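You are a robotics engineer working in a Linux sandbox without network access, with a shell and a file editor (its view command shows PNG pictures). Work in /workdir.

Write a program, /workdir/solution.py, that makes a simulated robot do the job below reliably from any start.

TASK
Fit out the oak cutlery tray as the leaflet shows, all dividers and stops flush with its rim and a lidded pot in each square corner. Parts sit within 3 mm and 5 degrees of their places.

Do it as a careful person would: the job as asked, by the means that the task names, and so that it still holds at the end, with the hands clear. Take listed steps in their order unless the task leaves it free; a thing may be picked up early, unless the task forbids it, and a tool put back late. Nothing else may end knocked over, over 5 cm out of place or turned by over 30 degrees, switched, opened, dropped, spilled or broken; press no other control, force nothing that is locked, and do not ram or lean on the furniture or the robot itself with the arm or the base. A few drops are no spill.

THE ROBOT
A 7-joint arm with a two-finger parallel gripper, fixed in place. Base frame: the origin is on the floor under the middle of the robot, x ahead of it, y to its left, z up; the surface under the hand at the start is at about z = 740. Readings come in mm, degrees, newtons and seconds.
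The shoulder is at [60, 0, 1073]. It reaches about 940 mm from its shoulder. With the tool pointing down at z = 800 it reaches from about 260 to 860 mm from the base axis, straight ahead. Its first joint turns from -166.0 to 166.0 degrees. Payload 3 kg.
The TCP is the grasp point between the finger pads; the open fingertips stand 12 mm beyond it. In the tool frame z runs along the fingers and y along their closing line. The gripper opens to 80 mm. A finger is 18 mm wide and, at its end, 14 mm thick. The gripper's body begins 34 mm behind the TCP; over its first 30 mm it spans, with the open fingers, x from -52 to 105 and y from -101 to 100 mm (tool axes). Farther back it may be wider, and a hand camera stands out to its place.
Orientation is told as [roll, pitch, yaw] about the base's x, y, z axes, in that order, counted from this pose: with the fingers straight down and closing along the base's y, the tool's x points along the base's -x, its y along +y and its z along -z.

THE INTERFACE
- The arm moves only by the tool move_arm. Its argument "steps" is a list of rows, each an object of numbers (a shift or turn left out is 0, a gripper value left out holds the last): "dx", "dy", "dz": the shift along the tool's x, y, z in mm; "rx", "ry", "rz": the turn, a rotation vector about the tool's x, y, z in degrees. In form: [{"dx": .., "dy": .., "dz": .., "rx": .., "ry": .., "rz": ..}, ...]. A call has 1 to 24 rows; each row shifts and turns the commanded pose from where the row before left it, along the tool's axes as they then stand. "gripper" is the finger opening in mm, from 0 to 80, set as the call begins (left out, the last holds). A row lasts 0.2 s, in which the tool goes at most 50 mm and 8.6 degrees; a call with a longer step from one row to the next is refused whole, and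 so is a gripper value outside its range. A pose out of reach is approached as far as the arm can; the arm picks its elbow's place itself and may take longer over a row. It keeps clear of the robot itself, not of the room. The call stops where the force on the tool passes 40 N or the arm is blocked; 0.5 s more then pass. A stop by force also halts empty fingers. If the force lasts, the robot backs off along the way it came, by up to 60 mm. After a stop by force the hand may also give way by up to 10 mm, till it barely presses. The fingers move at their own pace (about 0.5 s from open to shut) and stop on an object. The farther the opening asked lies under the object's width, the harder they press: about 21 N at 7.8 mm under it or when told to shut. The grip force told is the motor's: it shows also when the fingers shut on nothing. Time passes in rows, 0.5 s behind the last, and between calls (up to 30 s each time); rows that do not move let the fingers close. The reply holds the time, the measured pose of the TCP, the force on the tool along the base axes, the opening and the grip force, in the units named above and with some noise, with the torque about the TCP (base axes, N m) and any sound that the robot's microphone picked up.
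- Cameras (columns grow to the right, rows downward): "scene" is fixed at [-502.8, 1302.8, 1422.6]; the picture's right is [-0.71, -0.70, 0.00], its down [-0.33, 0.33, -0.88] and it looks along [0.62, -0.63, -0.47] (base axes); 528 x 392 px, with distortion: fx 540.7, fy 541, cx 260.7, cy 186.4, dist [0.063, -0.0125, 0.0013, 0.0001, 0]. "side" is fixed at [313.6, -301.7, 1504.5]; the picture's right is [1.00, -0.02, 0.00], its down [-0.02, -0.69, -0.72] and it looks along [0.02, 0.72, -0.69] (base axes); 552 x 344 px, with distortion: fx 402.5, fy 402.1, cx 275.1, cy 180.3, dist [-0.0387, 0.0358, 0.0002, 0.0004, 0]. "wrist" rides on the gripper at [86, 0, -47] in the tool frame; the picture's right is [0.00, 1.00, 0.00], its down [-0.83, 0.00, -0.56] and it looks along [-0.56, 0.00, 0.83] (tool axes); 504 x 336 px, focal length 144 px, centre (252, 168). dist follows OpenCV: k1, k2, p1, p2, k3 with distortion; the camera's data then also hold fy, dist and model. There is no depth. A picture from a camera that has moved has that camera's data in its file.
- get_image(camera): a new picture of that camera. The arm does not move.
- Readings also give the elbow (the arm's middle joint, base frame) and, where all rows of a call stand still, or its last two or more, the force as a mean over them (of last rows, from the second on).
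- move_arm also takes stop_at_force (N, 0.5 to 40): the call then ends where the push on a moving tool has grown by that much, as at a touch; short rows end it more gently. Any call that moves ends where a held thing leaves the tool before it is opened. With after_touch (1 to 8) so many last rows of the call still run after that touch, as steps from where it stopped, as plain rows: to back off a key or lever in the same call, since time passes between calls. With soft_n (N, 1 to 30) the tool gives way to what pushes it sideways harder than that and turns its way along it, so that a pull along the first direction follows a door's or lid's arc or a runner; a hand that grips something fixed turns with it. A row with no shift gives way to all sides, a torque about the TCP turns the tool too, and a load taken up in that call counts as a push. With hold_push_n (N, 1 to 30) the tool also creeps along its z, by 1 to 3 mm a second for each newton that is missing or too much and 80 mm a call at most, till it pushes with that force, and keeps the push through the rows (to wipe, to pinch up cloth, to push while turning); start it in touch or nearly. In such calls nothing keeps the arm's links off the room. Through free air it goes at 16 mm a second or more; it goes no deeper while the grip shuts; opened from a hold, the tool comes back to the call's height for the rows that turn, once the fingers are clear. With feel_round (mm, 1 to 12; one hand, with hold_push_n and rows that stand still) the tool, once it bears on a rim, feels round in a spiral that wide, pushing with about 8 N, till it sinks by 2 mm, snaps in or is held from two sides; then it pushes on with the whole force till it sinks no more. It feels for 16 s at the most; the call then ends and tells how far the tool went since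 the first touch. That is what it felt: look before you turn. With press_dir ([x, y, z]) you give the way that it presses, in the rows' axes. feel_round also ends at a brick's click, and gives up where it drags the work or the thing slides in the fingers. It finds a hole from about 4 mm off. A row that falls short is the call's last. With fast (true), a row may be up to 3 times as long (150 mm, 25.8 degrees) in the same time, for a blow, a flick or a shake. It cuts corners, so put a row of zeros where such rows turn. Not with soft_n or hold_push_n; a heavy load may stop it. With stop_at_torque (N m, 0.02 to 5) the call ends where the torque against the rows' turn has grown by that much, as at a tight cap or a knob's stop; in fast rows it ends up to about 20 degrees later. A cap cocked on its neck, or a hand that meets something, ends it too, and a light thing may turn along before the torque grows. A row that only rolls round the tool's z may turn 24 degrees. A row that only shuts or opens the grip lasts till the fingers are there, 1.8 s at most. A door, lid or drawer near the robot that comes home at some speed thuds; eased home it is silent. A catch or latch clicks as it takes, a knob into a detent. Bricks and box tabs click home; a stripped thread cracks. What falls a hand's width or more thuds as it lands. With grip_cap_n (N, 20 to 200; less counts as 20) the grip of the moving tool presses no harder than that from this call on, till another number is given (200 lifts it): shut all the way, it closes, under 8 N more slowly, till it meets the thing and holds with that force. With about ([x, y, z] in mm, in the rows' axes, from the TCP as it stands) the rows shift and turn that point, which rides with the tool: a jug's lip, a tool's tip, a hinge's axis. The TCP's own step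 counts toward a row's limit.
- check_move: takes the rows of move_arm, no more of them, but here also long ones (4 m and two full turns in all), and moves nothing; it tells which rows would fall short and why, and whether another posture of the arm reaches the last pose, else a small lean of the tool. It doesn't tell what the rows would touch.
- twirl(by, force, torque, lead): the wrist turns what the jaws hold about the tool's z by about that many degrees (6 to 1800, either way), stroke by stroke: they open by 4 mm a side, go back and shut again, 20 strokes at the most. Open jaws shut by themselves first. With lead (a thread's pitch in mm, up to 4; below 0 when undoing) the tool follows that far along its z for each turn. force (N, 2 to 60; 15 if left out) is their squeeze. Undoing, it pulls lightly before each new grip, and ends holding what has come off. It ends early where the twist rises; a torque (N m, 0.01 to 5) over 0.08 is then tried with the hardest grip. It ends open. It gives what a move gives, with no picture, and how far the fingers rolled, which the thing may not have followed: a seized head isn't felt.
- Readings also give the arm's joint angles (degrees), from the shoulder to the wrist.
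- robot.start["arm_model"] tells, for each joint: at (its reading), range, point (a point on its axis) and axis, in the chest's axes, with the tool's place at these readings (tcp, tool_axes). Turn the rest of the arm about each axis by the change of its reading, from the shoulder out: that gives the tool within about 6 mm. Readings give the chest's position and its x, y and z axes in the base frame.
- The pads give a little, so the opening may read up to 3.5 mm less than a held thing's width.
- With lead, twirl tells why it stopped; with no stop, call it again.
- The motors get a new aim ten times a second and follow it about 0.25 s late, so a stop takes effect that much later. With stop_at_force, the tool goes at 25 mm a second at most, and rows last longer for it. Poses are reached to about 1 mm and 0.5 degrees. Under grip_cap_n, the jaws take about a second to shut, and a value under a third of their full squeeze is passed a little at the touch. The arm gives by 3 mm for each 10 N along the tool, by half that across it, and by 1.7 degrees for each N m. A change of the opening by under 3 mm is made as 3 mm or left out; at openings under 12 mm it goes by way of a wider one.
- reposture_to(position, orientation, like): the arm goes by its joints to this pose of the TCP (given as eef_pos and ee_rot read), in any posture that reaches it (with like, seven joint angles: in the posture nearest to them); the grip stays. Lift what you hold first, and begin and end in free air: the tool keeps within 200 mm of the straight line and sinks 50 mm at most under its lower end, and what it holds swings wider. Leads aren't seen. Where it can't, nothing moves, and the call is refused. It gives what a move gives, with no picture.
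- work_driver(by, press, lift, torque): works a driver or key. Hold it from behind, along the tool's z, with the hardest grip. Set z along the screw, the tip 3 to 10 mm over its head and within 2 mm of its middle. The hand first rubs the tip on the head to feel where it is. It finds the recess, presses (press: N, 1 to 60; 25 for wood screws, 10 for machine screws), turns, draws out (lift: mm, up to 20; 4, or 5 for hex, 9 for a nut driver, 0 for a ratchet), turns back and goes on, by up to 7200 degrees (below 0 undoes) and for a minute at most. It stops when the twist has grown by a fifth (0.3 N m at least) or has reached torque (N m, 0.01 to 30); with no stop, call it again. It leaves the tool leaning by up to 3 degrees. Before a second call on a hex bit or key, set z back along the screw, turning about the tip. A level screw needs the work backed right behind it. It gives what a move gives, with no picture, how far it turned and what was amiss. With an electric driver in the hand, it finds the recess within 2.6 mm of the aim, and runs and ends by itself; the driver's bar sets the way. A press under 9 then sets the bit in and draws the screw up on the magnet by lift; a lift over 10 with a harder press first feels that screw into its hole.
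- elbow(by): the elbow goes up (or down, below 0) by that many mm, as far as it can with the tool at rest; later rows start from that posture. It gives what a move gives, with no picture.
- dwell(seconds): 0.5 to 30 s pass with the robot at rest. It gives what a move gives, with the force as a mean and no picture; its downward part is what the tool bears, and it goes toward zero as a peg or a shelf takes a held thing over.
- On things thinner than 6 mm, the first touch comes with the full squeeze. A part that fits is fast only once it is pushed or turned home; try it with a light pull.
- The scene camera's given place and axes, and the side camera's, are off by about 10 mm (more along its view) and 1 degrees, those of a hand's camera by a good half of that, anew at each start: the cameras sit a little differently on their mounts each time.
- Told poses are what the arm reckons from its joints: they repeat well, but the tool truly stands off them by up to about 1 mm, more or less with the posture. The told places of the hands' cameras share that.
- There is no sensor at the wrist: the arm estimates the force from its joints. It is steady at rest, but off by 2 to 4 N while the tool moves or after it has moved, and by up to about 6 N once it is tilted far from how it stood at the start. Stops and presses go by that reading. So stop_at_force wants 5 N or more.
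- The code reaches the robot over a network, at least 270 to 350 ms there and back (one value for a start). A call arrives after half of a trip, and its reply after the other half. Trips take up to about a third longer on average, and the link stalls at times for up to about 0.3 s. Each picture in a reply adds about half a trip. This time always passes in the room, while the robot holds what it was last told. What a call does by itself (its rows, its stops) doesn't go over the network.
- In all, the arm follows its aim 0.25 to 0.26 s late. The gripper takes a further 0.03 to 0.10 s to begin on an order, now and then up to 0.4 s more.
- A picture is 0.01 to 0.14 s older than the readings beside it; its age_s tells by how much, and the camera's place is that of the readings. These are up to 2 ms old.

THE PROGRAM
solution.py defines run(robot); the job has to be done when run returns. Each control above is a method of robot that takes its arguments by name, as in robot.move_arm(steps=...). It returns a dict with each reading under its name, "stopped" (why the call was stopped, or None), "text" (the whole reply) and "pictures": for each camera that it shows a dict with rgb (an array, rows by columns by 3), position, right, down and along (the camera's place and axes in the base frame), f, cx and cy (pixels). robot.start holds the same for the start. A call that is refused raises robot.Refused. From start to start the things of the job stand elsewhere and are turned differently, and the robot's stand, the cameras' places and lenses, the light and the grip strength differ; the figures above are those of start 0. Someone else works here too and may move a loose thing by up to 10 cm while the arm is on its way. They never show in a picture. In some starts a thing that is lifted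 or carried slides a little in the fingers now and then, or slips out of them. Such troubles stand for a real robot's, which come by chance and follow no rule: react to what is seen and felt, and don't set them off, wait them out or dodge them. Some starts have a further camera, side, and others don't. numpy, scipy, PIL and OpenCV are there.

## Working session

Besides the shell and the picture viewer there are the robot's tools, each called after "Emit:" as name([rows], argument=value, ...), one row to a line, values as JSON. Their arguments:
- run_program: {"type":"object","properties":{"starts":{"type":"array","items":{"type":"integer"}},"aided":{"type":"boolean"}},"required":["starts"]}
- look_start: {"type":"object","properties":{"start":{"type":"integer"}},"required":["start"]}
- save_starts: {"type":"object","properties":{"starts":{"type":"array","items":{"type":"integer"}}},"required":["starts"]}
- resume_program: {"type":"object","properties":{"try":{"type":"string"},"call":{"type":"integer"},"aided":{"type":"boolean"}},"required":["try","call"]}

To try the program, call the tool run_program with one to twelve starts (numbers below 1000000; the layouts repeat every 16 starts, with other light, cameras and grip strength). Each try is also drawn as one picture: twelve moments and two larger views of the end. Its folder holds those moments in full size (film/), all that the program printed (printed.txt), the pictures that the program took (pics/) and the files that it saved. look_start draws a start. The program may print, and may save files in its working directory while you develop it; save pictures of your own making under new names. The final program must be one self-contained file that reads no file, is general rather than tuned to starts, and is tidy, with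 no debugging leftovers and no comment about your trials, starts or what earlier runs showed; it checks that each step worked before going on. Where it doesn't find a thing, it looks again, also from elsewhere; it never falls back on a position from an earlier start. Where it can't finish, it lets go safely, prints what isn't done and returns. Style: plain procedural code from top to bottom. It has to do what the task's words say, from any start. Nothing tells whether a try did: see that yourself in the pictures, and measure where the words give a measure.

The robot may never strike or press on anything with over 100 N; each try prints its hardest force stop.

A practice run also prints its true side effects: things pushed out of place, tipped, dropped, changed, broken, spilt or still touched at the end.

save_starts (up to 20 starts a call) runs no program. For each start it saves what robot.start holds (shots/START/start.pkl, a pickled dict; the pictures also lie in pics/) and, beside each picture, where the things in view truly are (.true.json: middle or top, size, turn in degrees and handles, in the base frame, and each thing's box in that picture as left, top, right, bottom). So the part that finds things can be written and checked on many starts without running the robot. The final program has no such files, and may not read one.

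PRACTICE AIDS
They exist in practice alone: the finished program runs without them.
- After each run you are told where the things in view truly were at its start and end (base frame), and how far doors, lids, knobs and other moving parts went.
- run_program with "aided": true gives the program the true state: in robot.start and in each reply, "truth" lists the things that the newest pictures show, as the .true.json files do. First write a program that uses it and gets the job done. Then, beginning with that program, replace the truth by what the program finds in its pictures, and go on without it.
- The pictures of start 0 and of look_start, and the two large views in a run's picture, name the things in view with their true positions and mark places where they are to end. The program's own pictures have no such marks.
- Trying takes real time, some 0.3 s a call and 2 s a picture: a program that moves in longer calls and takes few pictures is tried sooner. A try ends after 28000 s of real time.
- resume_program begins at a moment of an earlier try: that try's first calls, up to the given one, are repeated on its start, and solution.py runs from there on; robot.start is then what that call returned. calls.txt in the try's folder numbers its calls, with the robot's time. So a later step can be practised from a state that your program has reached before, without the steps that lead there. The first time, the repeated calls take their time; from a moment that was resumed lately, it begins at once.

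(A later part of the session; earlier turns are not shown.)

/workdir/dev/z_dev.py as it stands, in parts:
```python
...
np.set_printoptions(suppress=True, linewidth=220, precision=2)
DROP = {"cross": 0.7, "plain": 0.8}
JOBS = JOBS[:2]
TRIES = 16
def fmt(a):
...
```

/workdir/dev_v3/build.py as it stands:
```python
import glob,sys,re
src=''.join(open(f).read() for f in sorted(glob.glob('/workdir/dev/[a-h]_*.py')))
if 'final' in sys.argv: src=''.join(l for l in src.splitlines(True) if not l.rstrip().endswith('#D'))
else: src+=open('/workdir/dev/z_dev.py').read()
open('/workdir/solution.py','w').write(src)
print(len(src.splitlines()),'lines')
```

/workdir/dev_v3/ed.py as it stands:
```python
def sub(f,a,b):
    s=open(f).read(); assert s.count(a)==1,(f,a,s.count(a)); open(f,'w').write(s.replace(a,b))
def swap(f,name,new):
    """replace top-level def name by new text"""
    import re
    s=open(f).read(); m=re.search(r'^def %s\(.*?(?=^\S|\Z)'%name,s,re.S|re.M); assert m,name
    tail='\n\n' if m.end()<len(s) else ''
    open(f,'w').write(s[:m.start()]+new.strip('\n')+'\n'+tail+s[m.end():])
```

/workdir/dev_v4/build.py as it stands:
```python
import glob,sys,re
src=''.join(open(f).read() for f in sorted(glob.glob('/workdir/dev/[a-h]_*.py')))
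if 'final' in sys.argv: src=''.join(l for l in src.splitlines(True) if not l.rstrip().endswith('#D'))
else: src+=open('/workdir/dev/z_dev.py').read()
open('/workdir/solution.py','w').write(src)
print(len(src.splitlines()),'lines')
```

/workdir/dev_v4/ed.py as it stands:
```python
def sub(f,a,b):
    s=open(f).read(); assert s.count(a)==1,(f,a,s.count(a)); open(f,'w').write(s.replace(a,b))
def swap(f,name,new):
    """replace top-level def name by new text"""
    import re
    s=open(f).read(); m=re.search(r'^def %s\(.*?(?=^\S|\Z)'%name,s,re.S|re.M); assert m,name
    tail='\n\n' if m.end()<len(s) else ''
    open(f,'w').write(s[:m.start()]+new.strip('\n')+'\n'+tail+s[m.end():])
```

Emit:
run_program(starts=[20,34,36,37], aided=true)

```text
start 20: the program ran to its end; ended at 714 s after 347 calls; force stops 0; side effects: none; picture: runs/020_start20/film.png
truly, at the start (base frame, mm): cross divider middle [421.0, -598.0, 766.0], turned -45.0 degrees; housed divider middle [785.0, -194.0, 766.0], turned -135.0 degrees; plain divider middle [719.0, -260.0, 766.0], turned -135.0 degrees; plain divider middle [818.0, -161.0, 766.0], turned -135.0 degrees; housed divider middle [752.0, -226.0, 766.0], turned -135.0 degrees; lane stop middle [262.0, -544.0, 766.0], turned -135.0 degrees; walnut pot middle [469.0, -758.0, 768.0], turned 45.0 degrees; pot lid middle [258.0, -772.0, 753.0], turned -134.0 degrees; lane stop middle [194.0, -612.0, 766.0], turned -135.0 degrees; walnut pot middle [379.0, -703.0, 768.0], turned 158.0 degrees; pot lid middle [231.0, -661.0, 753.0], turned -121.0 degrees; oak cutlery tray middle [569.0, -428.0, 765.0], turned -135.0 degrees
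truly, at the end (base frame, mm): cross divider middle [616.0, -476.0, 768.0], turned -135.0 degrees; housed divider middle [785.0, -194.0, 766.0], turned -135.0 degrees; plain divider middle [591.0, -404.0, 768.0], turned -135.0 degrees; plain divider middle [818.0, -161.0, 766.0], turned -135.0 degrees; housed divider middle [752.0, -226.0, 766.0], turned -135.0 degrees; lane stop middle [262.0, -544.0, 766.0], turned -135.0 degrees; walnut pot middle [804.0, -26.0, 768.0], turned 45.0 degrees; pot lid middle [258.0, -772.0, 753.0], turned -134.0 degrees; lane stop middle [194.0, -612.0, 766.0], turned -135.0 degrees; walnut pot middle [130.0, -724.0, 768.0], turned 120.0 degrees; pot lid middle [231.0, -661.0, 753.0], turned -121.0 degrees; oak cutlery tray middle [568.0, -427.0, 765.0], turned -135.0 degrees; leaflet middle [770.0, -694.0, 873.0], turned -132.0 degrees
cross divider: it slipped out of the fingers
plain divider: it slipped out of the fingers
The tray is fitted out.

start 34: the program ran to its end; ended at 643 s after 349 calls; force stops 0; side effects: none; picture: runs/020_start34/film.png
truly, at the start (base frame, mm): cross divider middle [528.0, 421.0, 766.0], turned 45.0 degrees; housed divider middle [123.0, 785.0, 766.0], turned -45.0 degrees; plain divider middle [189.0, 719.0, 766.0], turned -45.0 degrees; plain divider middle [90.0, 818.0, 766.0], turned -45.0 degrees; housed divider middle [156.0, 752.0, 766.0], turned -45.0 degrees; lane stop middle [474.0, 262.0, 766.0], turned -45.0 degrees; walnut pot middle [657.0, 130.0, 768.0], turned -21.0 degrees; pot lid middle [731.0, 463.0, 753.0], turned -168.0 degrees; lane stop middle [541.0, 194.0, 766.0], turned -45.0 degrees; walnut pot middle [553.0, 324.0, 768.0], turned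 101.0 degrees; pot lid middle [611.0, 399.0, 753.0], turned 107.0 degrees
truly, at the end (base frame, mm): cross divider middle [406.0, 618.0, 768.0], turned -45.0 degrees; housed divider middle [123.0, 785.0, 766.0], turned -45.0 degrees; plain divider middle [335.0, 593.0, 768.0], turned -45.0 degrees; plain divider middle [90.0, 818.0, 766.0], turned -45.0 degrees; housed divider middle [156.0, 752.0, 766.0], turned -45.0 degrees; lane stop middle [474.0, 262.0, 766.0], turned -45.0 degrees; walnut pot middle [657.0, 130.0, 768.0], turned -21.0 degrees; pot lid middle [724.0, 330.0, 753.0], turned 90.0 degrees; lane stop middle [541.0, 194.0, 766.0], turned -45.0 degrees; walnut pot middle [668.0, 243.0, 768.0], turned 45.0 degrees; pot lid middle [760.0, 194.0, 753.0], turned -44.0 degrees; oak cutlery tray middle [358.0, 570.0, 765.0], turned -45.0 degrees; leaflet middle [561.0, 857.0, 873.0], turned -59.0 degrees
cross divider: it slipped out of the fingers
The tray is fitted out.

start 36: the program ran to its end; ended at 373 s after 200 calls; force stops 0; side effects: none; picture: runs/020_start36/film.png
truly, at the start (base frame, mm): cross divider middle [421.0, -598.0, 766.0], turned -45.0 degrees; housed divider middle [785.0, -194.0, 766.0], turned -135.0 degrees; plain divider middle [719.0, -260.0, 766.0], turned -135.0 degrees; plain divider middle [818.0, -161.0, 766.0], turned -135.0 degrees; housed divider middle [752.0, -227.0, 766.0], turned -135.0 degrees; lane stop middle [262.0, -545.0, 766.0], turned -135.0 degrees; walnut pot middle [468.0, -758.0, 768.0], turned 45.0 degrees; pot lid middle [258.0, -773.0, 753.0], turned -134.0 degrees; lane stop middle [194.0, -612.0, 766.0], turned -135.0 degrees; walnut pot middle [379.0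, -703.0, 768.0], turned 158.0 degrees; pot lid middle [231.0, -661.0, 753.0], turned -121.0 degrees; oak cutlery tray middle [569.0, -428.0, 765.0], turned -135.0 degrees
truly, at the end (base frame, mm): cross divider middle [618.0, -476.0, 768.0], turned 45.0 degrees; housed divider middle [785.0, -194.0, 766.0], turned -135.0 degrees; plain divider middle [593.0, -405.0, 768.0], turned -135.0 degrees; plain divider middle [818.0, -161.0, 766.0], turned -135.0 degrees; housed divider middle [752.0, -227.0, 766.0], turned -135.0 degrees; lane stop middle [262.0, -545.0, 766.0], turned -135.0 degrees; walnut pot middle [468.0, -758.0, 768.0], turned 45.0 degrees; pot lid middle [258.0, -773.0, 753.0], turned -134.0 degrees; lane stop middle [194.0, -612.0, 766.0], turned -135.0 degrees; walnut pot middle [379.0, -703.0, 768.0], turned 158.0 degrees; pot lid middle [231.0, -661.0, 753.0], turned -121.0 degrees; oak cutlery tray middle [570.0, -428.0, 765.0], turned -135.0 degrees; leaflet middle [770.0, -694.0, 873.0], turned -132.0 degrees
cross divider: it slipped out of the fingers
The tray is fitted out.

start 37: the program ran to its end; ended at 283 s after 157 calls; force stops 0; side effects: none; picture: runs/020_start37/film.png
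truly, at the start (base frame, mm): cross divider middle [457.0, 421.0, 766.0], turned 45.0 degrees; housed divider middle [52.0, 785.0, 766.0], turned -45.0 degrees; plain divider middle [118.0, 719.0, 766.0], turned -45.0 degrees; plain divider middle [19.0, 818.0, 766.0], turned -45.0 degrees; housed divider middle [85.0, 752.0, 766.0], turned -45.0 degrees; lane stop middle [403.0, 262.0, 766.0], turned -45.0 degrees; walnut pot middle [552.0, 351.0, 768.0], turned 88.0 degrees; pot lid middle [508.0, 242.0, 753.0], turned -69.0 degrees; lane stop middle [470.0, 194.0, 766.0], turned -45.0 degrees; walnut pot middle [670.0, 383.0, 768.0], turned 175.0 degrees; pot lid middle [635.0, 191.0, 753.0], turned -34.0 degrees
truly, at the end (base frame, mm): cross divider middle [335.0, 618.0, 768.0], turned 135.0 degrees; housed divider middle [52.0, 785.0, 766.0], turned -45.0 degrees; plain divider middle [263.0, 592.0, 768.0], turned -45.0 degrees; plain divider middle [19.0, 818.0, 766.0], turned -45.0 degrees; housed divider middle [85.0, 752.0, 766.0], turned -45.0 degrees; lane stop middle [403.0, 262.0, 766.0], turned -45.0 degrees; walnut pot middle [552.0, 351.0, 768.0], turned 88.0 degrees; pot lid middle [508.0, 242.0, 753.0], turned -69.0 degrees; lane stop middle [470.0, 194.0, 766.0], turned -45.0 degrees; walnut pot middle [670.0, 383.0, 768.0], turned 175.0 degrees; pot lid middle [635.0, 191.0, 753.0], turned -34.0 degrees; oak cutlery tray middle [287.0, 569.0, 765.0], turned -45.0 degrees; leaflet middle [519.0, 830.0, 873.0], turned -46.0 degrees
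The tray is fitted out.
```

```bash
cd /workdir/dev; cat > show_run.sh <<'E'
#!/bin/bash
# usage: show_run.sh RUNDIR [lines] [width]: the recovery steps of a run
sed -n '/INJECTED\|SETBACK/,$p' /workdir/runs/$1/dev.txt | grep -v 'variants\| again \|fits\|locate\|  tray\|settle\|stopped: inj\|detour\|slipped out\|pre-grasp\|  pot \|down [0-9]\|hover\|drift\|stopped: stopped in row\|   down\|plan .* 0 \[\]' | sed 's/\.\([0-9]\)[0-9]/.\1/g; s/^[0-9]*s //' | cut -c1-${3:-150} | head -${2:-40}
E
for s in 20 34 36; do echo == $s; bash show_run.sh 020_start$s 50; done
```

```text
== 20
c77 INJECTED DROP cross [462.7 -562.4 846.0]
c91 found True [460.9 -591.9 762.0 -38.3 -103.0 104.1] up 0.0 [cross divider [-0.6 -0.3 -0.3] -41.0 90]
c91 plan cross 3 []
c91 make room pot
c96 gripped 55.4 56.0 [0.4 -0.0 0.5 -0.0 0.0 0.0] [0.0 0.0 0.0 0.0 0.0 0.0]
c108 set down [0.2 0.0 0.5 0.0 0.0 -0.0] [1.1 0.4 2.1]
c110 plan cross 5 []
c110 make room pot
c115 gripped 55.8 56.0 [-0.2 -0.0 0.3 0.1 0.2 0.0] [0.0 0.0 0.0 0.0 0.0 0.0]
c129 set down [0.2 0.6 1.0 0.3 -0.0 -0.1] [-0.2 0.6 -0.3]
c131 plan cross 5 []
c136 gripped 43.2 44.7 [-0.0 0.0 -0.1 -0.1 -0.1 0.1] [0.0 -0.0 0.0 -0.0 0.0 0.0]
c150 set down [-0.0 0.2 -0.1 -0.0 -0.1 0.2] [1.4 -0.4 -0.6]
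c166 found True [400.9 -656.6 743.7 -59.5 24.6 -40.3] up 0.4 [cross divider [-0.8 -0.1 -0.7] 135.0 62]
c166 plan cross 10 []
c166    righting 5.0 [53.4 -20.0 19.0 180.0 -0.0 0.0] [38.9 35.3 38.7 35.1] 0.4
c166 slide [297.3 -3.1 19.0 180.0 0.0 0.0] [-38.9 -0.0 0.0] False
c170    slid [17.9 0.2 -1.4 -0.2 -0.1 -0.0] [-0.2 0.4 1.5]
c186 found True [410.9 -647.4 742.6 23.1 55.8 125.2] up 0.6 [cross divider [-0.4 -0.1 -0.3] 135.0 48]
c186 plan cross 50 [16 17 19 20 23 24 25 26]
c186    righting 5.0 [40.6 -20.0 19.0 180.0 -0.0 0.0] [20.8 26.1 20.7 26.1] 0.6
c186 slide [284.5 -3.1 19.0 180.0 0.0 0.0] [-26.1 -0.0 0.0] False
c190    slid [3.7 0.8 0.9 0.2 0.2 -0.0] [-5.6 -5.1 0.8]
c206 found True [423.2 -634.9 739.9 -0.1 -0.0 134.8] up 1.0 [cross divider [-0.1 -0.0 0.0] 135.0 0]
c206 plan cross 160 [0 3 4 6 6 7 7 7]
c212 gripped 8.0 8.0 [0.1 -0.0 0.5 -0.1 -0.1 0.0] [0.0 0.0 0.0 0.0 0.0 0.0]
c241 seated cross 59 [0.6 0.6] [0.2 0.2 0.6 0.6] True
c241 plan plain 218 [1 4 4 6 7 7 7 8]
c247 gripped 8.0 8.0 [0.0 1.1 0.0 -0.1 0.0 0.0] [0.0 0.0 0.0 0.0 0.0 0.0]
c261 INJECTED DROP plain [540.1 -349.9 828.2]
c269 seated plain 65 [0.2 0.2] [-5.9 -5.9 5.5 5.5] True
c282 found True [593.5 -405.3 773.6 -1.4 -4.6 -45.0] up 1.0 [plain divider [-0.1 0.1 -0.5] -135.0 5]
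c289 seated plain 71 [0.2 0.2] [6.2 6.2 -6.5 -6.5] True
c289 plan plain 475 [1 4 4 7 7 7 7 7]
c294 gripped 8.0 8.0 [0.3 0.4 0.1 0.0 -0.1 -0.2] [0.0 0.0 0.0 0.0 0.0 0.0]
c334 seated plain 79 [0.6 0.5] [0.2 0.2 1.0 1.0] True
c346 seated cross 83 [0.6 0.6] [0.0 0.0 0.1 0.1] True
c346 seated plain 83 [0.6 0.6] [0.4 0.4 0.2 0.2] True
c347 END []
== 34
c77 INJECTED DROP cross [495.1 468.9 847.9]
c91 found True [518.2 445.9 786.1 121.3 67.2 33.7] up -0.7 [cross divider [-0.4 -0.0 0.1] 60.0 133]
c91 plan cross 49 []
c91 make room pot
c96 gripped 55.3 56.0 [-0.0 -0.0 -0.0 -0.0 -0.1 0.0] [0.0 0.0 0.0 0.0 0.0 0.0]
c108 set down [0.3 0.4 0.3 -0.0 0.0 0.2] [-1.1 1.0 -0.8]
c110 plan cross 57 []
c110 make room lid
c115 gripped 12.6 13.0 [-0.1 0.0 0.1 0.1 -0.1 0.1] [0.0 -0.0 0.0 -0.0 -0.0 -0.0]
c128 set down [-0.0 0.0 0.3 -0.0 0.1 -0.2] [0.5 1.8 -1.2]
c130 plan cross 57 []
c130 make room lid
c136 gripped 12.6 13.0 [-0.0 0.2 0.2 0.1 0.0 0.1] [0.0 0.0 0.0 0.0 0.0 0.0]
c150 set down [-0.3 0.2 0.3 -0.3 0.1 0.1] [0.1 1.1 -1.3]
c152 plan cross 60 []
c157 gripped 43.0 44.7 [0.2 -0.5 -0.6 -0.1 0.0 -0.2] [0.0 -0.0 0.0 0.0 0.0 -0.0]
c171 set down [-0.1 0.1 -0.0 -0.1 -0.1 -0.1] [0.0 0.7 -0.6]
c187 found True [584.9 401.8 744.2 30.1 -69.3 -117.0] up 0.4 [cross divider [0.2 0.1 -0.8] -133.0 60]
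c187 plan cross 20 []
c187    righting 4.8 [58.4 -20.0 19.0 180.0 -0.0 0.0] [25.6 29.4 40.1 43.9] 0.4
c187 slide [302.5 -3.0 19.0 180.0 -0.0 0.0] [-43.9 0.0 0.0] False
c191    slid [3.6 0.0 1.0 -0.2 0.1 0.1] [3.6 -4.2 0.2]
c207 found True [564.6 422.1 740.1 -0.6 -0.1 44.8] up 1.0 [cross divider [-0.5 0.6 -0.1] -135.0 0]
c207 plan cross 234 [4 5 6 7 7 7 8 8]
c213 gripped 7.3 8.0 [-0.0 0.1 0.6 -0.2 -0.1 -0.1] [0.0 0.0 0.0 0.0 0.0 0.0]
c258 seated cross 59 [0.4 0.4] [0.4 0.5 0.2 0.3] True
c258 plan plain 238 [1 4 4 6 7 7 7 8]
c263 gripped 8.0 8.0 [0.4 -0.6 -0.0 -0.0 -0.2 -0.2] [0.0 0.0 0.0 0.0 0.0 0.0]
c276 INJECTED DROP plain [293.8 551.3 826.3]
c336 seated plain 75 [0.5 0.4] [-0.1 -0.1 0.9 1.0] True
c348 seated cross 79 [0.5 0.4] [0.4 0.4 0.3 0.3] True
c348 seated plain 79 [0.6 0.5] [0.4 0.4 0.3 0.3] True
c349 END []
== 36
c77 INJECTED DROP cross [456.6 -565.1 848.3]
c91 found True [471.8 -573.7 742.7 -28.5 -68.5 120.0] up 0.5 [cross divider [-0.3 0.1 0.0] -45.0 60]
c91 plan cross 2 [26 27]
c98 gripped 7.6 8.0 [-0.0 0.8 0.3 -0.1 -0.1 -0.0] [0.0 3.9 0.1 30.0 0.0 0.0]
c131 seated cross 35 [0.7 0.6] [-0.1 -0.1 0.3 0.3] True
c131 plan plain 218 [1 4 4 6 6 7 7 8]
c137 gripped 7.9 8.0 [-0.0 0.1 -0.4 -0.0 -0.0 -0.0] [0.0 0.0 0.0 0.0 0.0 0.0]
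c187 seated plain 47 [0.6 0.6] [0.3 0.3 0.7 0.7] True
c199 seated cross 51 [0.7 0.6] [0.3 0.3 -0.0 -0.0] True
c199 seated plain 51 [0.7 0.6] [-0.2 -0.1 -0.3 -0.3] True
c200 END []
```

```bash
cd /workdir/dev; python3 - <<'E'
from ed import *
sub('z_dev.py','DROP = {"cross": 0.7, "plain": 0.8}\nJOBS = JOBS[:2]\nTRIES = 16','DROP = {}')
E
python3 build.py; rm -rf ../dev_v5; mkdir ../dev_v5; cp *.py *.sh ../dev_v5/; df -h /workdir | tail -1
```

```text
1873 lines
/dev/vda        252G  8.9G   73G  11% /
```

Emit:
run_program(starts=[40,41,42,43,44,45,46,47], aided=true)

```text
start 40: the program ran to its end; ended at 1088 s after 627 calls; force stops 0; side effects: none; picture: runs/021_start40/film.png
truly, at the start (base frame, mm): cross divider middle [492.0, 315.0, 766.0], turned 45.0 degrees; housed divider middle [87.0, 679.0, 766.0], turned -45.0 degrees; plain divider middle [153.0, 613.0, 766.0], turned -45.0 degrees; plain divider middle [54.0, 712.0, 766.0], turned -45.0 degrees; housed divider middle [120.0, 646.0, 766.0], turned -45.0 degrees; lane stop middle [438.0, 156.0, 766.0], turned -45.0 degrees; walnut pot middle [518.0, 218.0, 768.0], turned 48.0 degrees; pot lid middle [647.0, 109.0, 753.0], turned -119.0 degrees; lane stop middle [506.0, 88.0, 766.0], turned -45.0 degrees; walnut pot middle [737.0, 261.0, 768.0], turned -17.0 degrees; pot lid middle [552.0, 139.0, 753.0], turned -47.0 degrees; oak cutlery tray middle [322.0, 463.0, 765.0], turned -45.0 degrees; leaflet middle [558.0, 676.0, 873.0], turned -42.0 degrees
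truly, at the end (base frame, mm): cross divider middle [370.0, 511.0, 768.0], turned 135.0 degrees; housed divider middle [253.0, 532.0, 768.0], turned -45.0 degrees; plain divider middle [299.0, 485.0, 768.0], turned -45.0 degrees; plain divider middle [345.0, 439.0, 768.0], turned -45.0 degrees; housed divider middle [391.0, 393.0, 768.0], turned -45.0 degrees; lane stop middle [204.0, 531.0, 768.0], turned -45.0 degrees; walnut pot middle [302.0, 626.0, 774.0], turned 135.0 degrees; pot lid middle [486.0, 440.0, 808.0], turned -46.0 degrees; lane stop middle [391.0, 344.0, 768.0], turned 135.0 degrees; walnut pot middle [486.0, 441.0, 774.0], turned -45.0 degrees; pot lid middle [303.0, 626.0, 808.0], turned 45.0 degrees; oak cutlery tray middle [322.0, 463.0, 765.0], turned -45.0 degrees; leaflet middle [558.0, 676.0, 873.0], turned -42.0 degrees
pot: it is no longer where it was
The tray is fitted out.

start 41: the program ran to its end; ended at 928 s after 512 calls; force stops 0; side effects: none; picture: runs/021_start41/film.png
truly, at the start (base frame, mm): cross divider middle [492.0, 245.0, 766.0], turned 45.0 degrees; housed divider middle [87.0, 608.0, 766.0], turned -45.0 degrees; plain divider middle [153.0, 542.0, 766.0], turned -45.0 degrees; plain divider middle [54.0, 641.0, 766.0], turned -45.0 degrees; housed divider middle [120.0, 575.0, 766.0], turned -45.0 degrees; lane stop middle [438.0, 85.0, 766.0], turned -45.0 degrees; walnut pot middle [583.0, 176.0, 768.0], turned 177.0 degrees; pot lid middle [503.0, 127.0, 753.0], turned 123.0 degrees; lane stop middle [506.0, 18.0, 766.0], turned -45.0 degrees; walnut pot middle [612.0, -37.0, 768.0], turned 155.0 degrees; pot lid middle [624.0, 287.0, 753.0], turned 62.0 degrees; oak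 cutlery tray middle [322.0, 392.0, 765.0], turned -45.0 degrees
truly, at the end (base frame, mm): cross divider middle [370.0, 441.0, 768.0], turned 135.0 degrees; housed divider middle [252.0, 462.0, 768.0], turned -45.0 degrees; plain divider middle [299.0, 416.0, 768.0], turned -45.0 degrees; plain divider middle [345.0, 369.0, 768.0], turned -45.0 degrees; housed divider middle [391.0, 323.0, 768.0], turned -45.0 degrees; lane stop middle [203.0, 461.0, 768.0], turned 135.0 degrees; walnut pot middle [301.0, 557.0, 774.0], turned -134.0 degrees; pot lid middle [488.0, 371.0, 808.0], turned 135.0 degrees; lane stop middle [390.0, 275.0, 768.0], turned 135.0 degrees; walnut pot middle [487.0, 371.0, 774.0], turned 136.0 degrees; pot lid middle [301.0, 556.0, 808.0], turned 136.0 degrees; oak cutlery tray middle [322.0, 392.0, 765.0], turned -45.0 degrees; leaflet middle [506.0, 671.0, 873.0], turned -34.0 degrees
The tray is fitted out.

start 42: the program ran to its end; ended at 919 s after 519 calls; force stops 0; side effects: none; picture: runs/021_start42/film.png
truly, at the start (base frame, mm): cross divider middle [521.0, -75.0, 766.0], turned 0.0 degrees; housed divider middle [492.0, 468.0, 766.0], turned -90.0 degrees; plain divider middle [492.0, 375.0, 766.0], turned -90.0 degrees; plain divider middle [492.0, 515.0, 766.0], turned -90.0 degrees; housed divider middle [492.0, 422.0, 766.0], turned -90.0 degrees; lane stop middle [370.0, -150.0, 766.0], turned -90.0 degrees; walnut pot middle [605.0, -186.0, 768.0], turned -141.0 degrees; pot lid middle [442.0, -157.0, 753.0], turned -18.0 degrees; lane stop middle [370.0, -245.0, 766.0], turned -90.0 degrees; walnut pot middle [428.0, -349.0, 768.0], turned 90.0 degrees; pot lid middle [586.0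, -293.0, 753.0], turned 62.0 degrees
truly, at the end (base frame, mm): cross divider middle [573.0, 150.0, 768.0], turned 90.0 degrees; housed divider middle [505.0, 249.0, 768.0], turned -90.0 degrees; plain divider middle [505.0, 183.0, 768.0], turned -90.0 degrees; plain divider middle [505.0, 118.0, 768.0], turned -90.0 degrees; housed divider middle [505.0, 52.0, 768.0], turned -90.0 degrees; lane stop middle [470.0, 283.0, 768.0], turned -90.0 degrees; walnut pot middle [606.0, 281.0, 774.0], turned -90.0 degrees; pot lid middle [606.0, 281.0, 808.0], turned 1.0 degrees; lane stop middle [470.0, 18.0, 768.0], turned 90.0 degrees; walnut pot middle [607.0, 19.0, 774.0], turned 90.0 degrees; pot lid middle [607.0, 19.0, 808.0], turned 90.0 degrees; oak cutlery tray middle [505.0, 150.0, 765.0], turned -90.0 degrees; leaflet middle [839.0, 181.0, 873.0], turned -93.0 degrees
The tray is fitted out.

start 43: the program ran to its end; ended at 950 s after 500 calls; force stops 0; side effects: none; picture: runs/021_start43/film.png
truly, at the start (base frame, mm): cross divider middle [571.0, -175.0, 766.0], turned 0.0 degrees; housed divider middle [542.0, 368.0, 766.0], turned -90.0 degrees; plain divider middle [542.0, 275.0, 766.0], turned -90.0 degrees; plain divider middle [542.0, 415.0, 766.0], turned -90.0 degrees; housed divider middle [542.0, 322.0, 766.0], turned -90.0 degrees; lane stop middle [420.0, -250.0, 766.0], turned -90.0 degrees; walnut pot middle [666.0, -251.0, 768.0], turned -108.0 degrees; pot lid middle [566.0, -260.0, 753.0], turned 111.0 degrees; lane stop middle [420.0, -345.0, 766.0], turned -90.0 degrees; walnut pot middle [567.0, -477.0, 768.0], turned -35.0 degrees; pot lid middle [678.0, -370.0, 753.0], turned -121.0 degrees
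truly, at the end (base frame, mm): cross divider middle [623.0, 50.0, 768.0], turned 90.0 degrees; housed divider middle [555.0, 148.0, 768.0], turned -90.0 degrees; plain divider middle [555.0, 83.0, 768.0], turned -90.0 degrees; plain divider middle [555.0, 18.0, 768.0], turned -90.0 degrees; housed divider middle [555.0, -48.0, 768.0], turned -90.0 degrees; lane stop middle [520.0, 183.0, 768.0], turned 90.0 degrees; walnut pot middle [656.0, 181.0, 774.0], turned 0.0 degrees; pot lid middle [656.0, 182.0, 808.0], turned 180.0 degrees; lane stop middle [520.0, -82.0, 768.0], turned 90.0 degrees; walnut pot middle [657.0, -81.0, 774.0], turned 1.0 degrees; pot lid middle [657.0, -81.0, 808.0], turned -89.0 degrees; oak cutlery tray middle [555.0, 50.0, 765.0], turned -90.0 degrees; leaflet middle [887.0, 74.0, 873.0], turned -74.0 degrees
pot: it is no longer where it was
The tray is fitted out.

start 44: the program ran to its end; ended at 933 s after 534 calls; force stops 0; side effects: none; picture: runs/021_start44/film.png
truly, at the start (base frame, mm): cross divider middle [528.0, 421.0, 766.0], turned 45.0 degrees; housed divider middle [123.0, 785.0, 766.0], turned -45.0 degrees; plain divider middle [189.0, 719.0, 766.0], turned -45.0 degrees; plain divider middle [90.0, 818.0, 766.0], turned -45.0 degrees; housed divider middle [156.0, 752.0, 766.0], turned -45.0 degrees; lane stop middle [474.0, 262.0, 766.0], turned -45.0 degrees; walnut pot middle [633.0, 187.0, 768.0], turned 31.0 degrees; pot lid middle [634.0, 412.0, 753.0], turned 94.0 degrees; lane stop middle [541.0, 194.0, 766.0], turned -45.0 degrees; walnut pot middle [780.0, 314.0, 768.0], turned -60.0 degrees; pot lid middle [647.0, 293.0, 753.0], turned 155.0 degrees
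truly, at the end (base frame, mm): cross divider middle [406.0, 618.0, 768.0], turned 135.0 degrees; housed divider middle [288.0, 639.0, 768.0], turned -45.0 degrees; plain divider middle [334.0, 592.0, 768.0], turned -45.0 degrees; plain divider middle [380.0, 546.0, 768.0], turned -45.0 degrees; housed divider middle [427.0, 500.0, 768.0], turned -45.0 degrees; lane stop middle [239.0, 638.0, 768.0], turned -45.0 degrees; walnut pot middle [336.0, 733.0, 774.0], turned 135.0 degrees; pot lid middle [335.0, 733.0, 808.0], turned 135.0 degrees; lane stop middle [426.0, 451.0, 768.0], turned -45.0 degrees; walnut pot middle [522.0, 549.0, 774.0], turned -45.0 degrees; pot lid middle [522.0, 548.0, 808.0], turned -135.0 degrees; oak cutlery tray middle [357.0, 569.0, 765.0], turned -45.0 degrees; leaflet middle [476.0, 842.0, 873.0], turned -50.0 degrees
The tray is fitted out.

start 45: the program ran to its end; ended at 2062 s after 1003 calls; force stops 0; side effects: none; picture: runs/021_start45/film.png
truly, at the start (base frame, mm): cross divider middle [492.0, 315.0, 766.0], turned 45.0 degrees; housed divider middle [87.0, 679.0, 766.0], turned -45.0 degrees; plain divider middle [153.0, 613.0, 766.0], turned -45.0 degrees; plain divider middle [54.0, 712.0, 766.0], turned -45.0 degrees; housed divider middle [120.0, 646.0, 766.0], turned -45.0 degrees; lane stop middle [438.0, 156.0, 766.0], turned -45.0 degrees; walnut pot middle [575.0, 131.0, 768.0], turned -150.0 degrees; pot lid middle [486.0, 195.0, 753.0], turned 12.0 degrees; lane stop middle [506.0, 88.0, 766.0], turned -45.0 degrees; walnut pot middle [717.0, 195.0, 768.0], turned 157.0 degrees; pot lid middle [689.0, 455.0, 753.0], turned 52.0 degrees; oak cutlery tray middle [322.0,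 463.0, 765.0], turned -45.0 degrees
truly, at the end (base frame, mm): cross divider middle [370.0, 511.0, 768.0], turned 135.0 degrees; housed divider middle [252.0, 532.0, 768.0], turned -45.0 degrees; plain divider middle [299.0, 486.0, 768.0], turned -45.0 degrees; plain divider middle [345.0, 440.0, 768.0], turned -45.0 degrees; housed divider middle [391.0, 394.0, 768.0], turned -45.0 degrees; lane stop middle [203.0, 531.0, 768.0], turned -45.0 degrees; walnut pot middle [555.0, 46.0, 768.0], turned -150.0 degrees; pot lid middle [604.0, 307.0, 753.0], turned 90.0 degrees; lane stop middle [555.0, 229.0, 744.0], turned -30.0 degrees; walnut pot middle [788.0, 180.0, 768.0], turned 136.0 degrees; pot lid middle [689.0, 455.0, 753.0], turned 52.0 degrees; oak cutlery tray middle [322.0, 463.0, 765.0], turned -45.0 degrees
lane stop: it slipped out of the fingers
lane stop: it is no longer where it was
lane stop: it slipped out of the fingers
Not fitted: lane stop, pot, pot, lid, lid

start 46: the program ran to its end; ended at 992 s after 578 calls; force stops 0; side effects: none; picture: runs/021_start46/film.png
truly, at the start (base frame, mm): cross divider middle [563.0, 386.0, 766.0], turned 45.0 degrees; housed divider middle [158.0, 750.0, 766.0], turned -45.0 degrees; plain divider middle [224.0, 684.0, 766.0], turned -45.0 degrees; plain divider middle [125.0, 783.0, 766.0], turned -45.0 degrees; housed divider middle [191.0, 717.0, 766.0], turned -45.0 degrees; lane stop middle [509.0, 226.0, 766.0], turned -45.0 degrees; walnut pot middle [682.0, 367.0, 768.0], turned 172.0 degrees; pot lid middle [574.0, 307.0, 753.0], turned -141.0 degrees; lane stop middle [576.0, 159.0, 766.0], turned -45.0 degrees; walnut pot middle [760.0, 164.0, 768.0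], turned -127.0 degrees; pot lid middle [713.0, 236.0, 753.0], turned -55.0 degrees; oak cutlery tray middle [392.0, 534.0, 765.0], turned -45.0 degrees
truly, at the end (base frame, mm): cross divider middle [441.0, 582.0, 768.0], turned 135.0 degrees; housed divider middle [323.0, 603.0, 768.0], turned -45.0 degrees; plain divider middle [369.0, 556.0, 768.0], turned -45.0 degrees; plain divider middle [415.0, 510.0, 768.0], turned -45.0 degrees; housed divider middle [462.0, 465.0, 768.0], turned -45.0 degrees; lane stop middle [274.0, 603.0, 768.0], turned -45.0 degrees; walnut pot middle [372.0, 698.0, 774.0], turned -135.0 degrees; pot lid middle [372.0, 697.0, 808.0], turned -134.0 degrees; lane stop middle [460.0, 416.0, 768.0], turned -45.0 degrees; walnut pot middle [557.0, 512.0, 774.0], turned -135.0 degrees; pot lid middle [557.0, 512.0, 808.0], turned -45.0 degrees; oak cutlery tray middle [392.0, 534.0, 765.0], turned -45.0 degrees; leaflet middle [630.0, 776.0, 873.0], turned -37.0 degrees
The tray is fitted out.

start 47: the program ran to its end; ended at 1111 s after 609 calls; force stops 0; side effects: none; picture: runs/021_start47/film.png
truly, at the start (base frame, mm): cross divider middle [492.0, 315.0, 766.0], turned 45.0 degrees; housed divider middle [87.0, 679.0, 766.0], turned -45.0 degrees; plain divider middle [153.0, 613.0, 766.0], turned -45.0 degrees; plain divider middle [54.0, 712.0, 766.0], turned -45.0 degrees; housed divider middle [120.0, 646.0, 766.0], turned -45.0 degrees; lane stop middle [438.0, 156.0, 766.0], turned -45.0 degrees; walnut pot middle [757.0, 234.0, 768.0], turned -166.0 degrees; pot lid middle [677.0, 469.0, 753.0], turned 46.0 degrees; lane stop middle [506.0, 88.0, 766.0], turned -45.0 degrees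; walnut pot middle [680.0, 182.0, 768.0], turned -116.0 degrees; pot lid middle [612.0, 74.0, 753.0], turned -71.0 degrees; oak cutlery tray middle [322.0, 463.0, 765.0], turned -45.0 degrees
truly, at the end (base frame, mm): cross divider middle [370.0, 512.0, 768.0], turned 135.0 degrees; housed divider middle [252.0, 533.0, 768.0], turned -45.0 degrees; plain divider middle [298.0, 487.0, 768.0], turned -45.0 degrees; plain divider middle [345.0, 441.0, 768.0], turned -45.0 degrees; housed divider middle [391.0, 395.0, 768.0], turned -45.0 degrees; lane stop middle [203.0, 533.0, 768.0], turned -45.0 degrees; walnut pot middle [486.0, 443.0, 774.0], turned 135.0 degrees; pot lid middle [300.0, 627.0, 808.0], turned 44.0 degrees; lane stop middle [390.0, 345.0, 768.0], turned 135.0 degrees; walnut pot middle [301.0, 628.0, 774.0], turned -46.0 degrees; pot lid middle [487.0, 443.0, 808.0], turned -45.0 degrees; oak cutlery tray middle [321.0, 464.0, 765.0], turned -45.0 degrees; leaflet middle [492.0, 705.0, 873.0], turned -54.0 degrees
cross divider: it slipped out of the fingers
pot: it slipped out of the fingers
The tray is fitted out.
```

```bash
cd /workdir/dev; sed -n '/SETBACK/,$p' ../runs/021_start45/dev.txt | grep -v 'variants\| again \|fits\|locate\|  tray\|settle\|pre-grasp\|down [0-9]\|hover\|drift\|stopped: stopped in row\|   down' | sed 's/\.\([0-9]\)[0-9]/.\1/g; s/^[0-9]*s //' | cut -c1-190 | head -75; grep -B6 -m1 SETBACK ../runs/021_start45/dev.txt | cut -c1-200
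```

```text
c319 SETBACK stop it slipped out of the fingers
c332 found True [462.8 247.3 749.5 -61.6 -53.5 90.2] up 0.3 [lane stop [1.0 0.0 -0.4] 98.0 72]
c332 plan stop 1 []
c332    detour 0 240 inf
c332    slides 22 3 0 [[33 0] [33 0] [61 180]]
c332    detour 348 240 0.5 [0.0 0.0 25.5 46.5 173.8 0.0] 13.0 [310.0 90.0 0.0 0.0 0.0 134.9] 0.1 -42.9 0.0 30.5
c332 make room lid
c338 gripped 13.0 13.0 [0.4 0.0 0.2 -0.2 -0.1 0.1] [0.0 0.0 0.0 0.0 0.0 0.0]
c351 set down [-0.1 0.4 0.0 0.0 0.0 -0.1] [0.3 -1.2 1.4]
c353 plan stop 3 []
c353    detour 2 216 59.1 [-22.0 -9.5 22.0 0.0 127.2 127.2] 44.0 [339.9 -22.0 4.0 -90.0 0.0 -0.0] 21.7 63.6 0.0 -71.1
c356 SETBACK stop it is no longer where it was
c370 found True [467.3 251.1 743.2 -45.4 -48.7 84.8] up 0.5 [lane stop [0.6 -0.7 -0.3] 94.0 60]
c370 plan stop 10 []
c370    detour 2 216 58.3 [0.0 -9.5 22.0 -69.2 -69.2 -69.2] 64.6 [361.2 -5.7 4.0 -75.7 -58.0 58.0] 30.1 -28.1 0.0 -83.9
c376 gripped 63.7 64.6 [0.1 -0.4 -0.5 -0.1 -0.1 -0.2] [0.0 0.0 0.0 0.0 0.0 0.0]
c389 set down [0.3 -0.5 -0.1 0.1 0.1 0.0] [1.4 1.3 1.2]
c404 found True [573.0 204.3 743.9 -86.9 -23.2 23.5] up 0.0 [lane stop [0.9 -0.3 -0.2] 30.0 90]
c404 plan stop 0 []
c404    detour 0 192 inf
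c404    slides 16 82 18 [[23 90.0] [24 112.5] [25 135.0] [26 90.0]]
c404    detour 600 144 5.4 [0.0 0.0 52.0 0.0 180.0 0.0] 56.0 [460.0 -130.0 0.0 0.0 0.0 74.9] 0.1 16.5 0.0 24.7
c404 make room pot
c410 gripped 55.4 56.0 [-0.4 0.6 -0.1 0.0 0.1 -0.0] [0.0 0.0 0.0 0.0 0.0 0.0]
c422 set down [0.4 0.4 0.2 0.1 -0.1 0.0] [1.6 -0.1 -0.2]
c424 plan stop 16 []
c424    detour 16 168 61.6 [22.0 -9.5 22.0 -90.0 -0.0 -0.0] 44.0 [388.7 25.7 4.0 -61.4 80.2 -80.2] 0.8 185.7 0.0 12.1
c430 gripped 43.0 44.0 [0.7 -0.4 -0.5 0.1 0.2 0.1] [0.0 0.0 0.0 0.0 0.0 0.0]
c444 set down [0.1 -0.5 -0.5 0.1 -0.1 0.0] [-0.2 0.9 -0.6]
c459 found True [635.7 169.1 744.1 29.5 -109.7 -110.0] up 0.0 [lane stop [0.3 -0.0 -0.2] -150.0 90]
c459 plan stop 2 []
c459    detour 2 168 58.8 [22.0 9.5 22.0 90.0 -0.0 -0.0] 44.0 [341.2 5.6 4.0 75.7 -58.1 -58.1] 0.4 12.5 0.0 35.4
c465 gripped 43.0 44.0 [-0.2 0.0 0.2 0.0 -0.0 -0.1] [0.0 0.0 0.0 0.0 0.0 0.0]
c477 set down [0.1 0.0 0.0 -0.0 0.0 0.0] [0.2 0.2 0.0]
c492 found True [565.4 224.5 743.8 51.8 -90.1 -91.1] up 0.0 [lane stop [0.5 -0.5 -0.1] -120.0 90]
c492 plan stop 7 []
c492    detour 7 168 58.3 [0.0 9.5 22.0 90.0 -0.0 -0.0] 44.0 [410.9 10.9 4.0 29.5 -110.4 -110.4] 0.7 34.1 0.0 -34.6
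c498 gripped 43.0 44.0 [-0.0 -0.1 0.2 -0.1 0.0 0.0] [0.0 0.0 0.0 0.0 0.0 0.0]
c511 set down [-0.6 0.1 -0.2 -0.0 -0.0 -0.0] [0.7 -1.0 -1.3]
c526 found True [619.5 180.3 744.0 15.2 118.2 120.2] up 0.0 [lane stop [0.8 -0.6 -0.4] 165.0 90]
c526 plan stop 4 []
c526    detour 4 168 58.2 [0.0 9.5 22.0 90.0 -0.0 -0.0] 44.0 [341.2 5.6 4.0 75.7 -58.1 -58.1] 0.9 -34.4 0.0 34.1
c532 gripped 43.0 44.0 [0.3 -0.2 0.9 -0.1 0.1 0.2] [0.0 0.0 0.0 0.0 0.0 0.0]
c545 set down [-0.5 0.1 -0.6 0.1 -0.2 0.0] [1.0 0.7 0.7]
c560 found True [566.6 225.7 743.4 51.5 -89.6 -91.1] up 0.0 [lane stop [0.3 -0.6 0.0] -120.0 90]
c560 plan stop 0 []
c560    detour 0 168 inf
c560    slides 10 108 97 [[21 0.0] [21 22.5] [21 45.0] [21 67.5]]
c560 slide [320.0 -0.0 19.9 142.8 -109.5 0.0] [-19.8 2.6 0.0] True
c565    slid [-0.4 -1.3 -0.1 0.2 -0.1 -0.1] [2.5 -1.3 4.1]
c579 found True [554.6 241.2 743.6 51.8 -89.9 -91.5] up 0.0 [lane stop [0.3 -0.2 0.0] -120.0 90]
c579 plan stop 4 []
c579    detour 4 168 58.0 [0.0 9.5 22.0 69.2 -69.2 69.2] 64.6 [405.5 45.5 4.0 84.9 -35.2 -35.2] 0.9 -58.0 0.0 -20.4
c585 gripped 63.8 64.6 [0.0 -0.1 -0.4 -0.0 0.0 -0.1] [0.0 0.0 0.0 0.0 0.0 0.0]
c597 set down [0.1 0.1 0.1 -0.0 0.0 -0.1] [0.0 -1.1 -0.3]
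c612 found True [639.7 208.7 744.3 69.8 -68.9 -69.7] up 0.0 [lane stop [0.2 -0.7 -0.3] -90.0 90]
c612 plan stop 2 []
c612    detour 2 168 58.1 [0.0 9.5 22.0 69.2 -69.2 69.2] 64.6 [294.3 21.2 4.0 89.4 11.7 11.7] 0.6 -20.4 0.0 32.0
c618 gripped 63.8 64.6 [-0.0 0.3 0.3 0.1 -0.1 -0.0] [0.0 0.0 0.0 0.0 0.0 0.0]
c631 set down [0.0 0.3 0.1 -0.0 -0.1 0.0] [-0.1 0.0 -0.7]
c646 found True [521.4 231.6 743.8 30.2 109.6 111.0] up 0.0 [lane stop [0.4 -0.6 -0.0] -30.0 90]
c646 plan stop 8 []
c646    detour 8 168 57.6 [0.0 9.5 22.0 69.2 69.2 -69.2] 64.6 [374.4 14.4 4.0 41.8 100.8 100.8] 0.7 31.7 0.0 -20.4
c652 gripped 63.8 64.6 [-0.6 0.0 0.3 -0.3 -0.0 0.1] [0.0 0.0 0.0 0.0 0.0 0.0]
c665 set down [0.2 0.3 0.3 -0.0 -0.2 -0.2] [0.5 0.2 1.2]
c680 found True [640.0 209.0 744.1 69.4 -69.2 -70.0] up 0.0 [lane stop [0.9 -0.1 -0.1] -91.0 90]
c680 plan stop 2 []
c680    detour 2 168 58.3 [0.0 9.5 22.0 69.2 -69.2 69.2] 64.6 [294.3 21.2 4.0 89.4 11.7 11.7] 0.5 -20.9 0.0 32.0
c686 gripped 63.8 64.6 [-0.1 0.1 -0.0 -0.1 -0.0 -0.0] [0.0 0.0 0.0 0.0 0.0 0.0]
c699 set down [0.6 0.5 -0.0 0.0 -0.1 0.1] [0.6 0.0 -1.1]
c714 found True [522.0 231.5 743.8 30.0 110.0 110.7] up 0.0 [lane stop [0.9 -0.6 0.0] -30.0 90]
c714 plan stop 10 []
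c714    detour 10 168 58.0 [0.0 9.5 22.0 69.2 69.2 -69.2] 64.6 [370.9 29.0 4.0 52.4 90.6 90.6] 0.4 31.9 0.0 -35.8
c720 gripped 63.8 64.6 [-0.1 -0.3 -0.3 -0.1 -0.1 0.2] [0.0 0.0 0.0 0.0 0.0 0.0]
c733 set down [0.3 0.0 0.4 -0.0 -0.3 -0.1] [-0.1 0.2 0.8]
567s c309    tray 0.66 [0.10 -0.18 0.00 -0.17 -0.10 0.03]
567s c309 seated stop 70 [0.60 0.54] [0.27 0.27 0.21 0.21] True
567s c309 plan stop 112 [1 1 4 4 5 5 7 7]
582s c314 pre-grasp stop 71 0.63 [0.39 -0.53 0.14 0.02 0.00 -0.31]
587s c316 gripped 8.00 8.00 [0.58 -0.16 -0.61 0.03 0.12 0.16] [0.00 0.00 0.00 0.00 0.00 0.00]
597s c319 stopped: stopped in row 11: the held thing left the tool; the command [0.20 -0.60 0.20] [450.90 223.80 847.80]
597s c319 SETBACK stop it slipped out of the fingers
```

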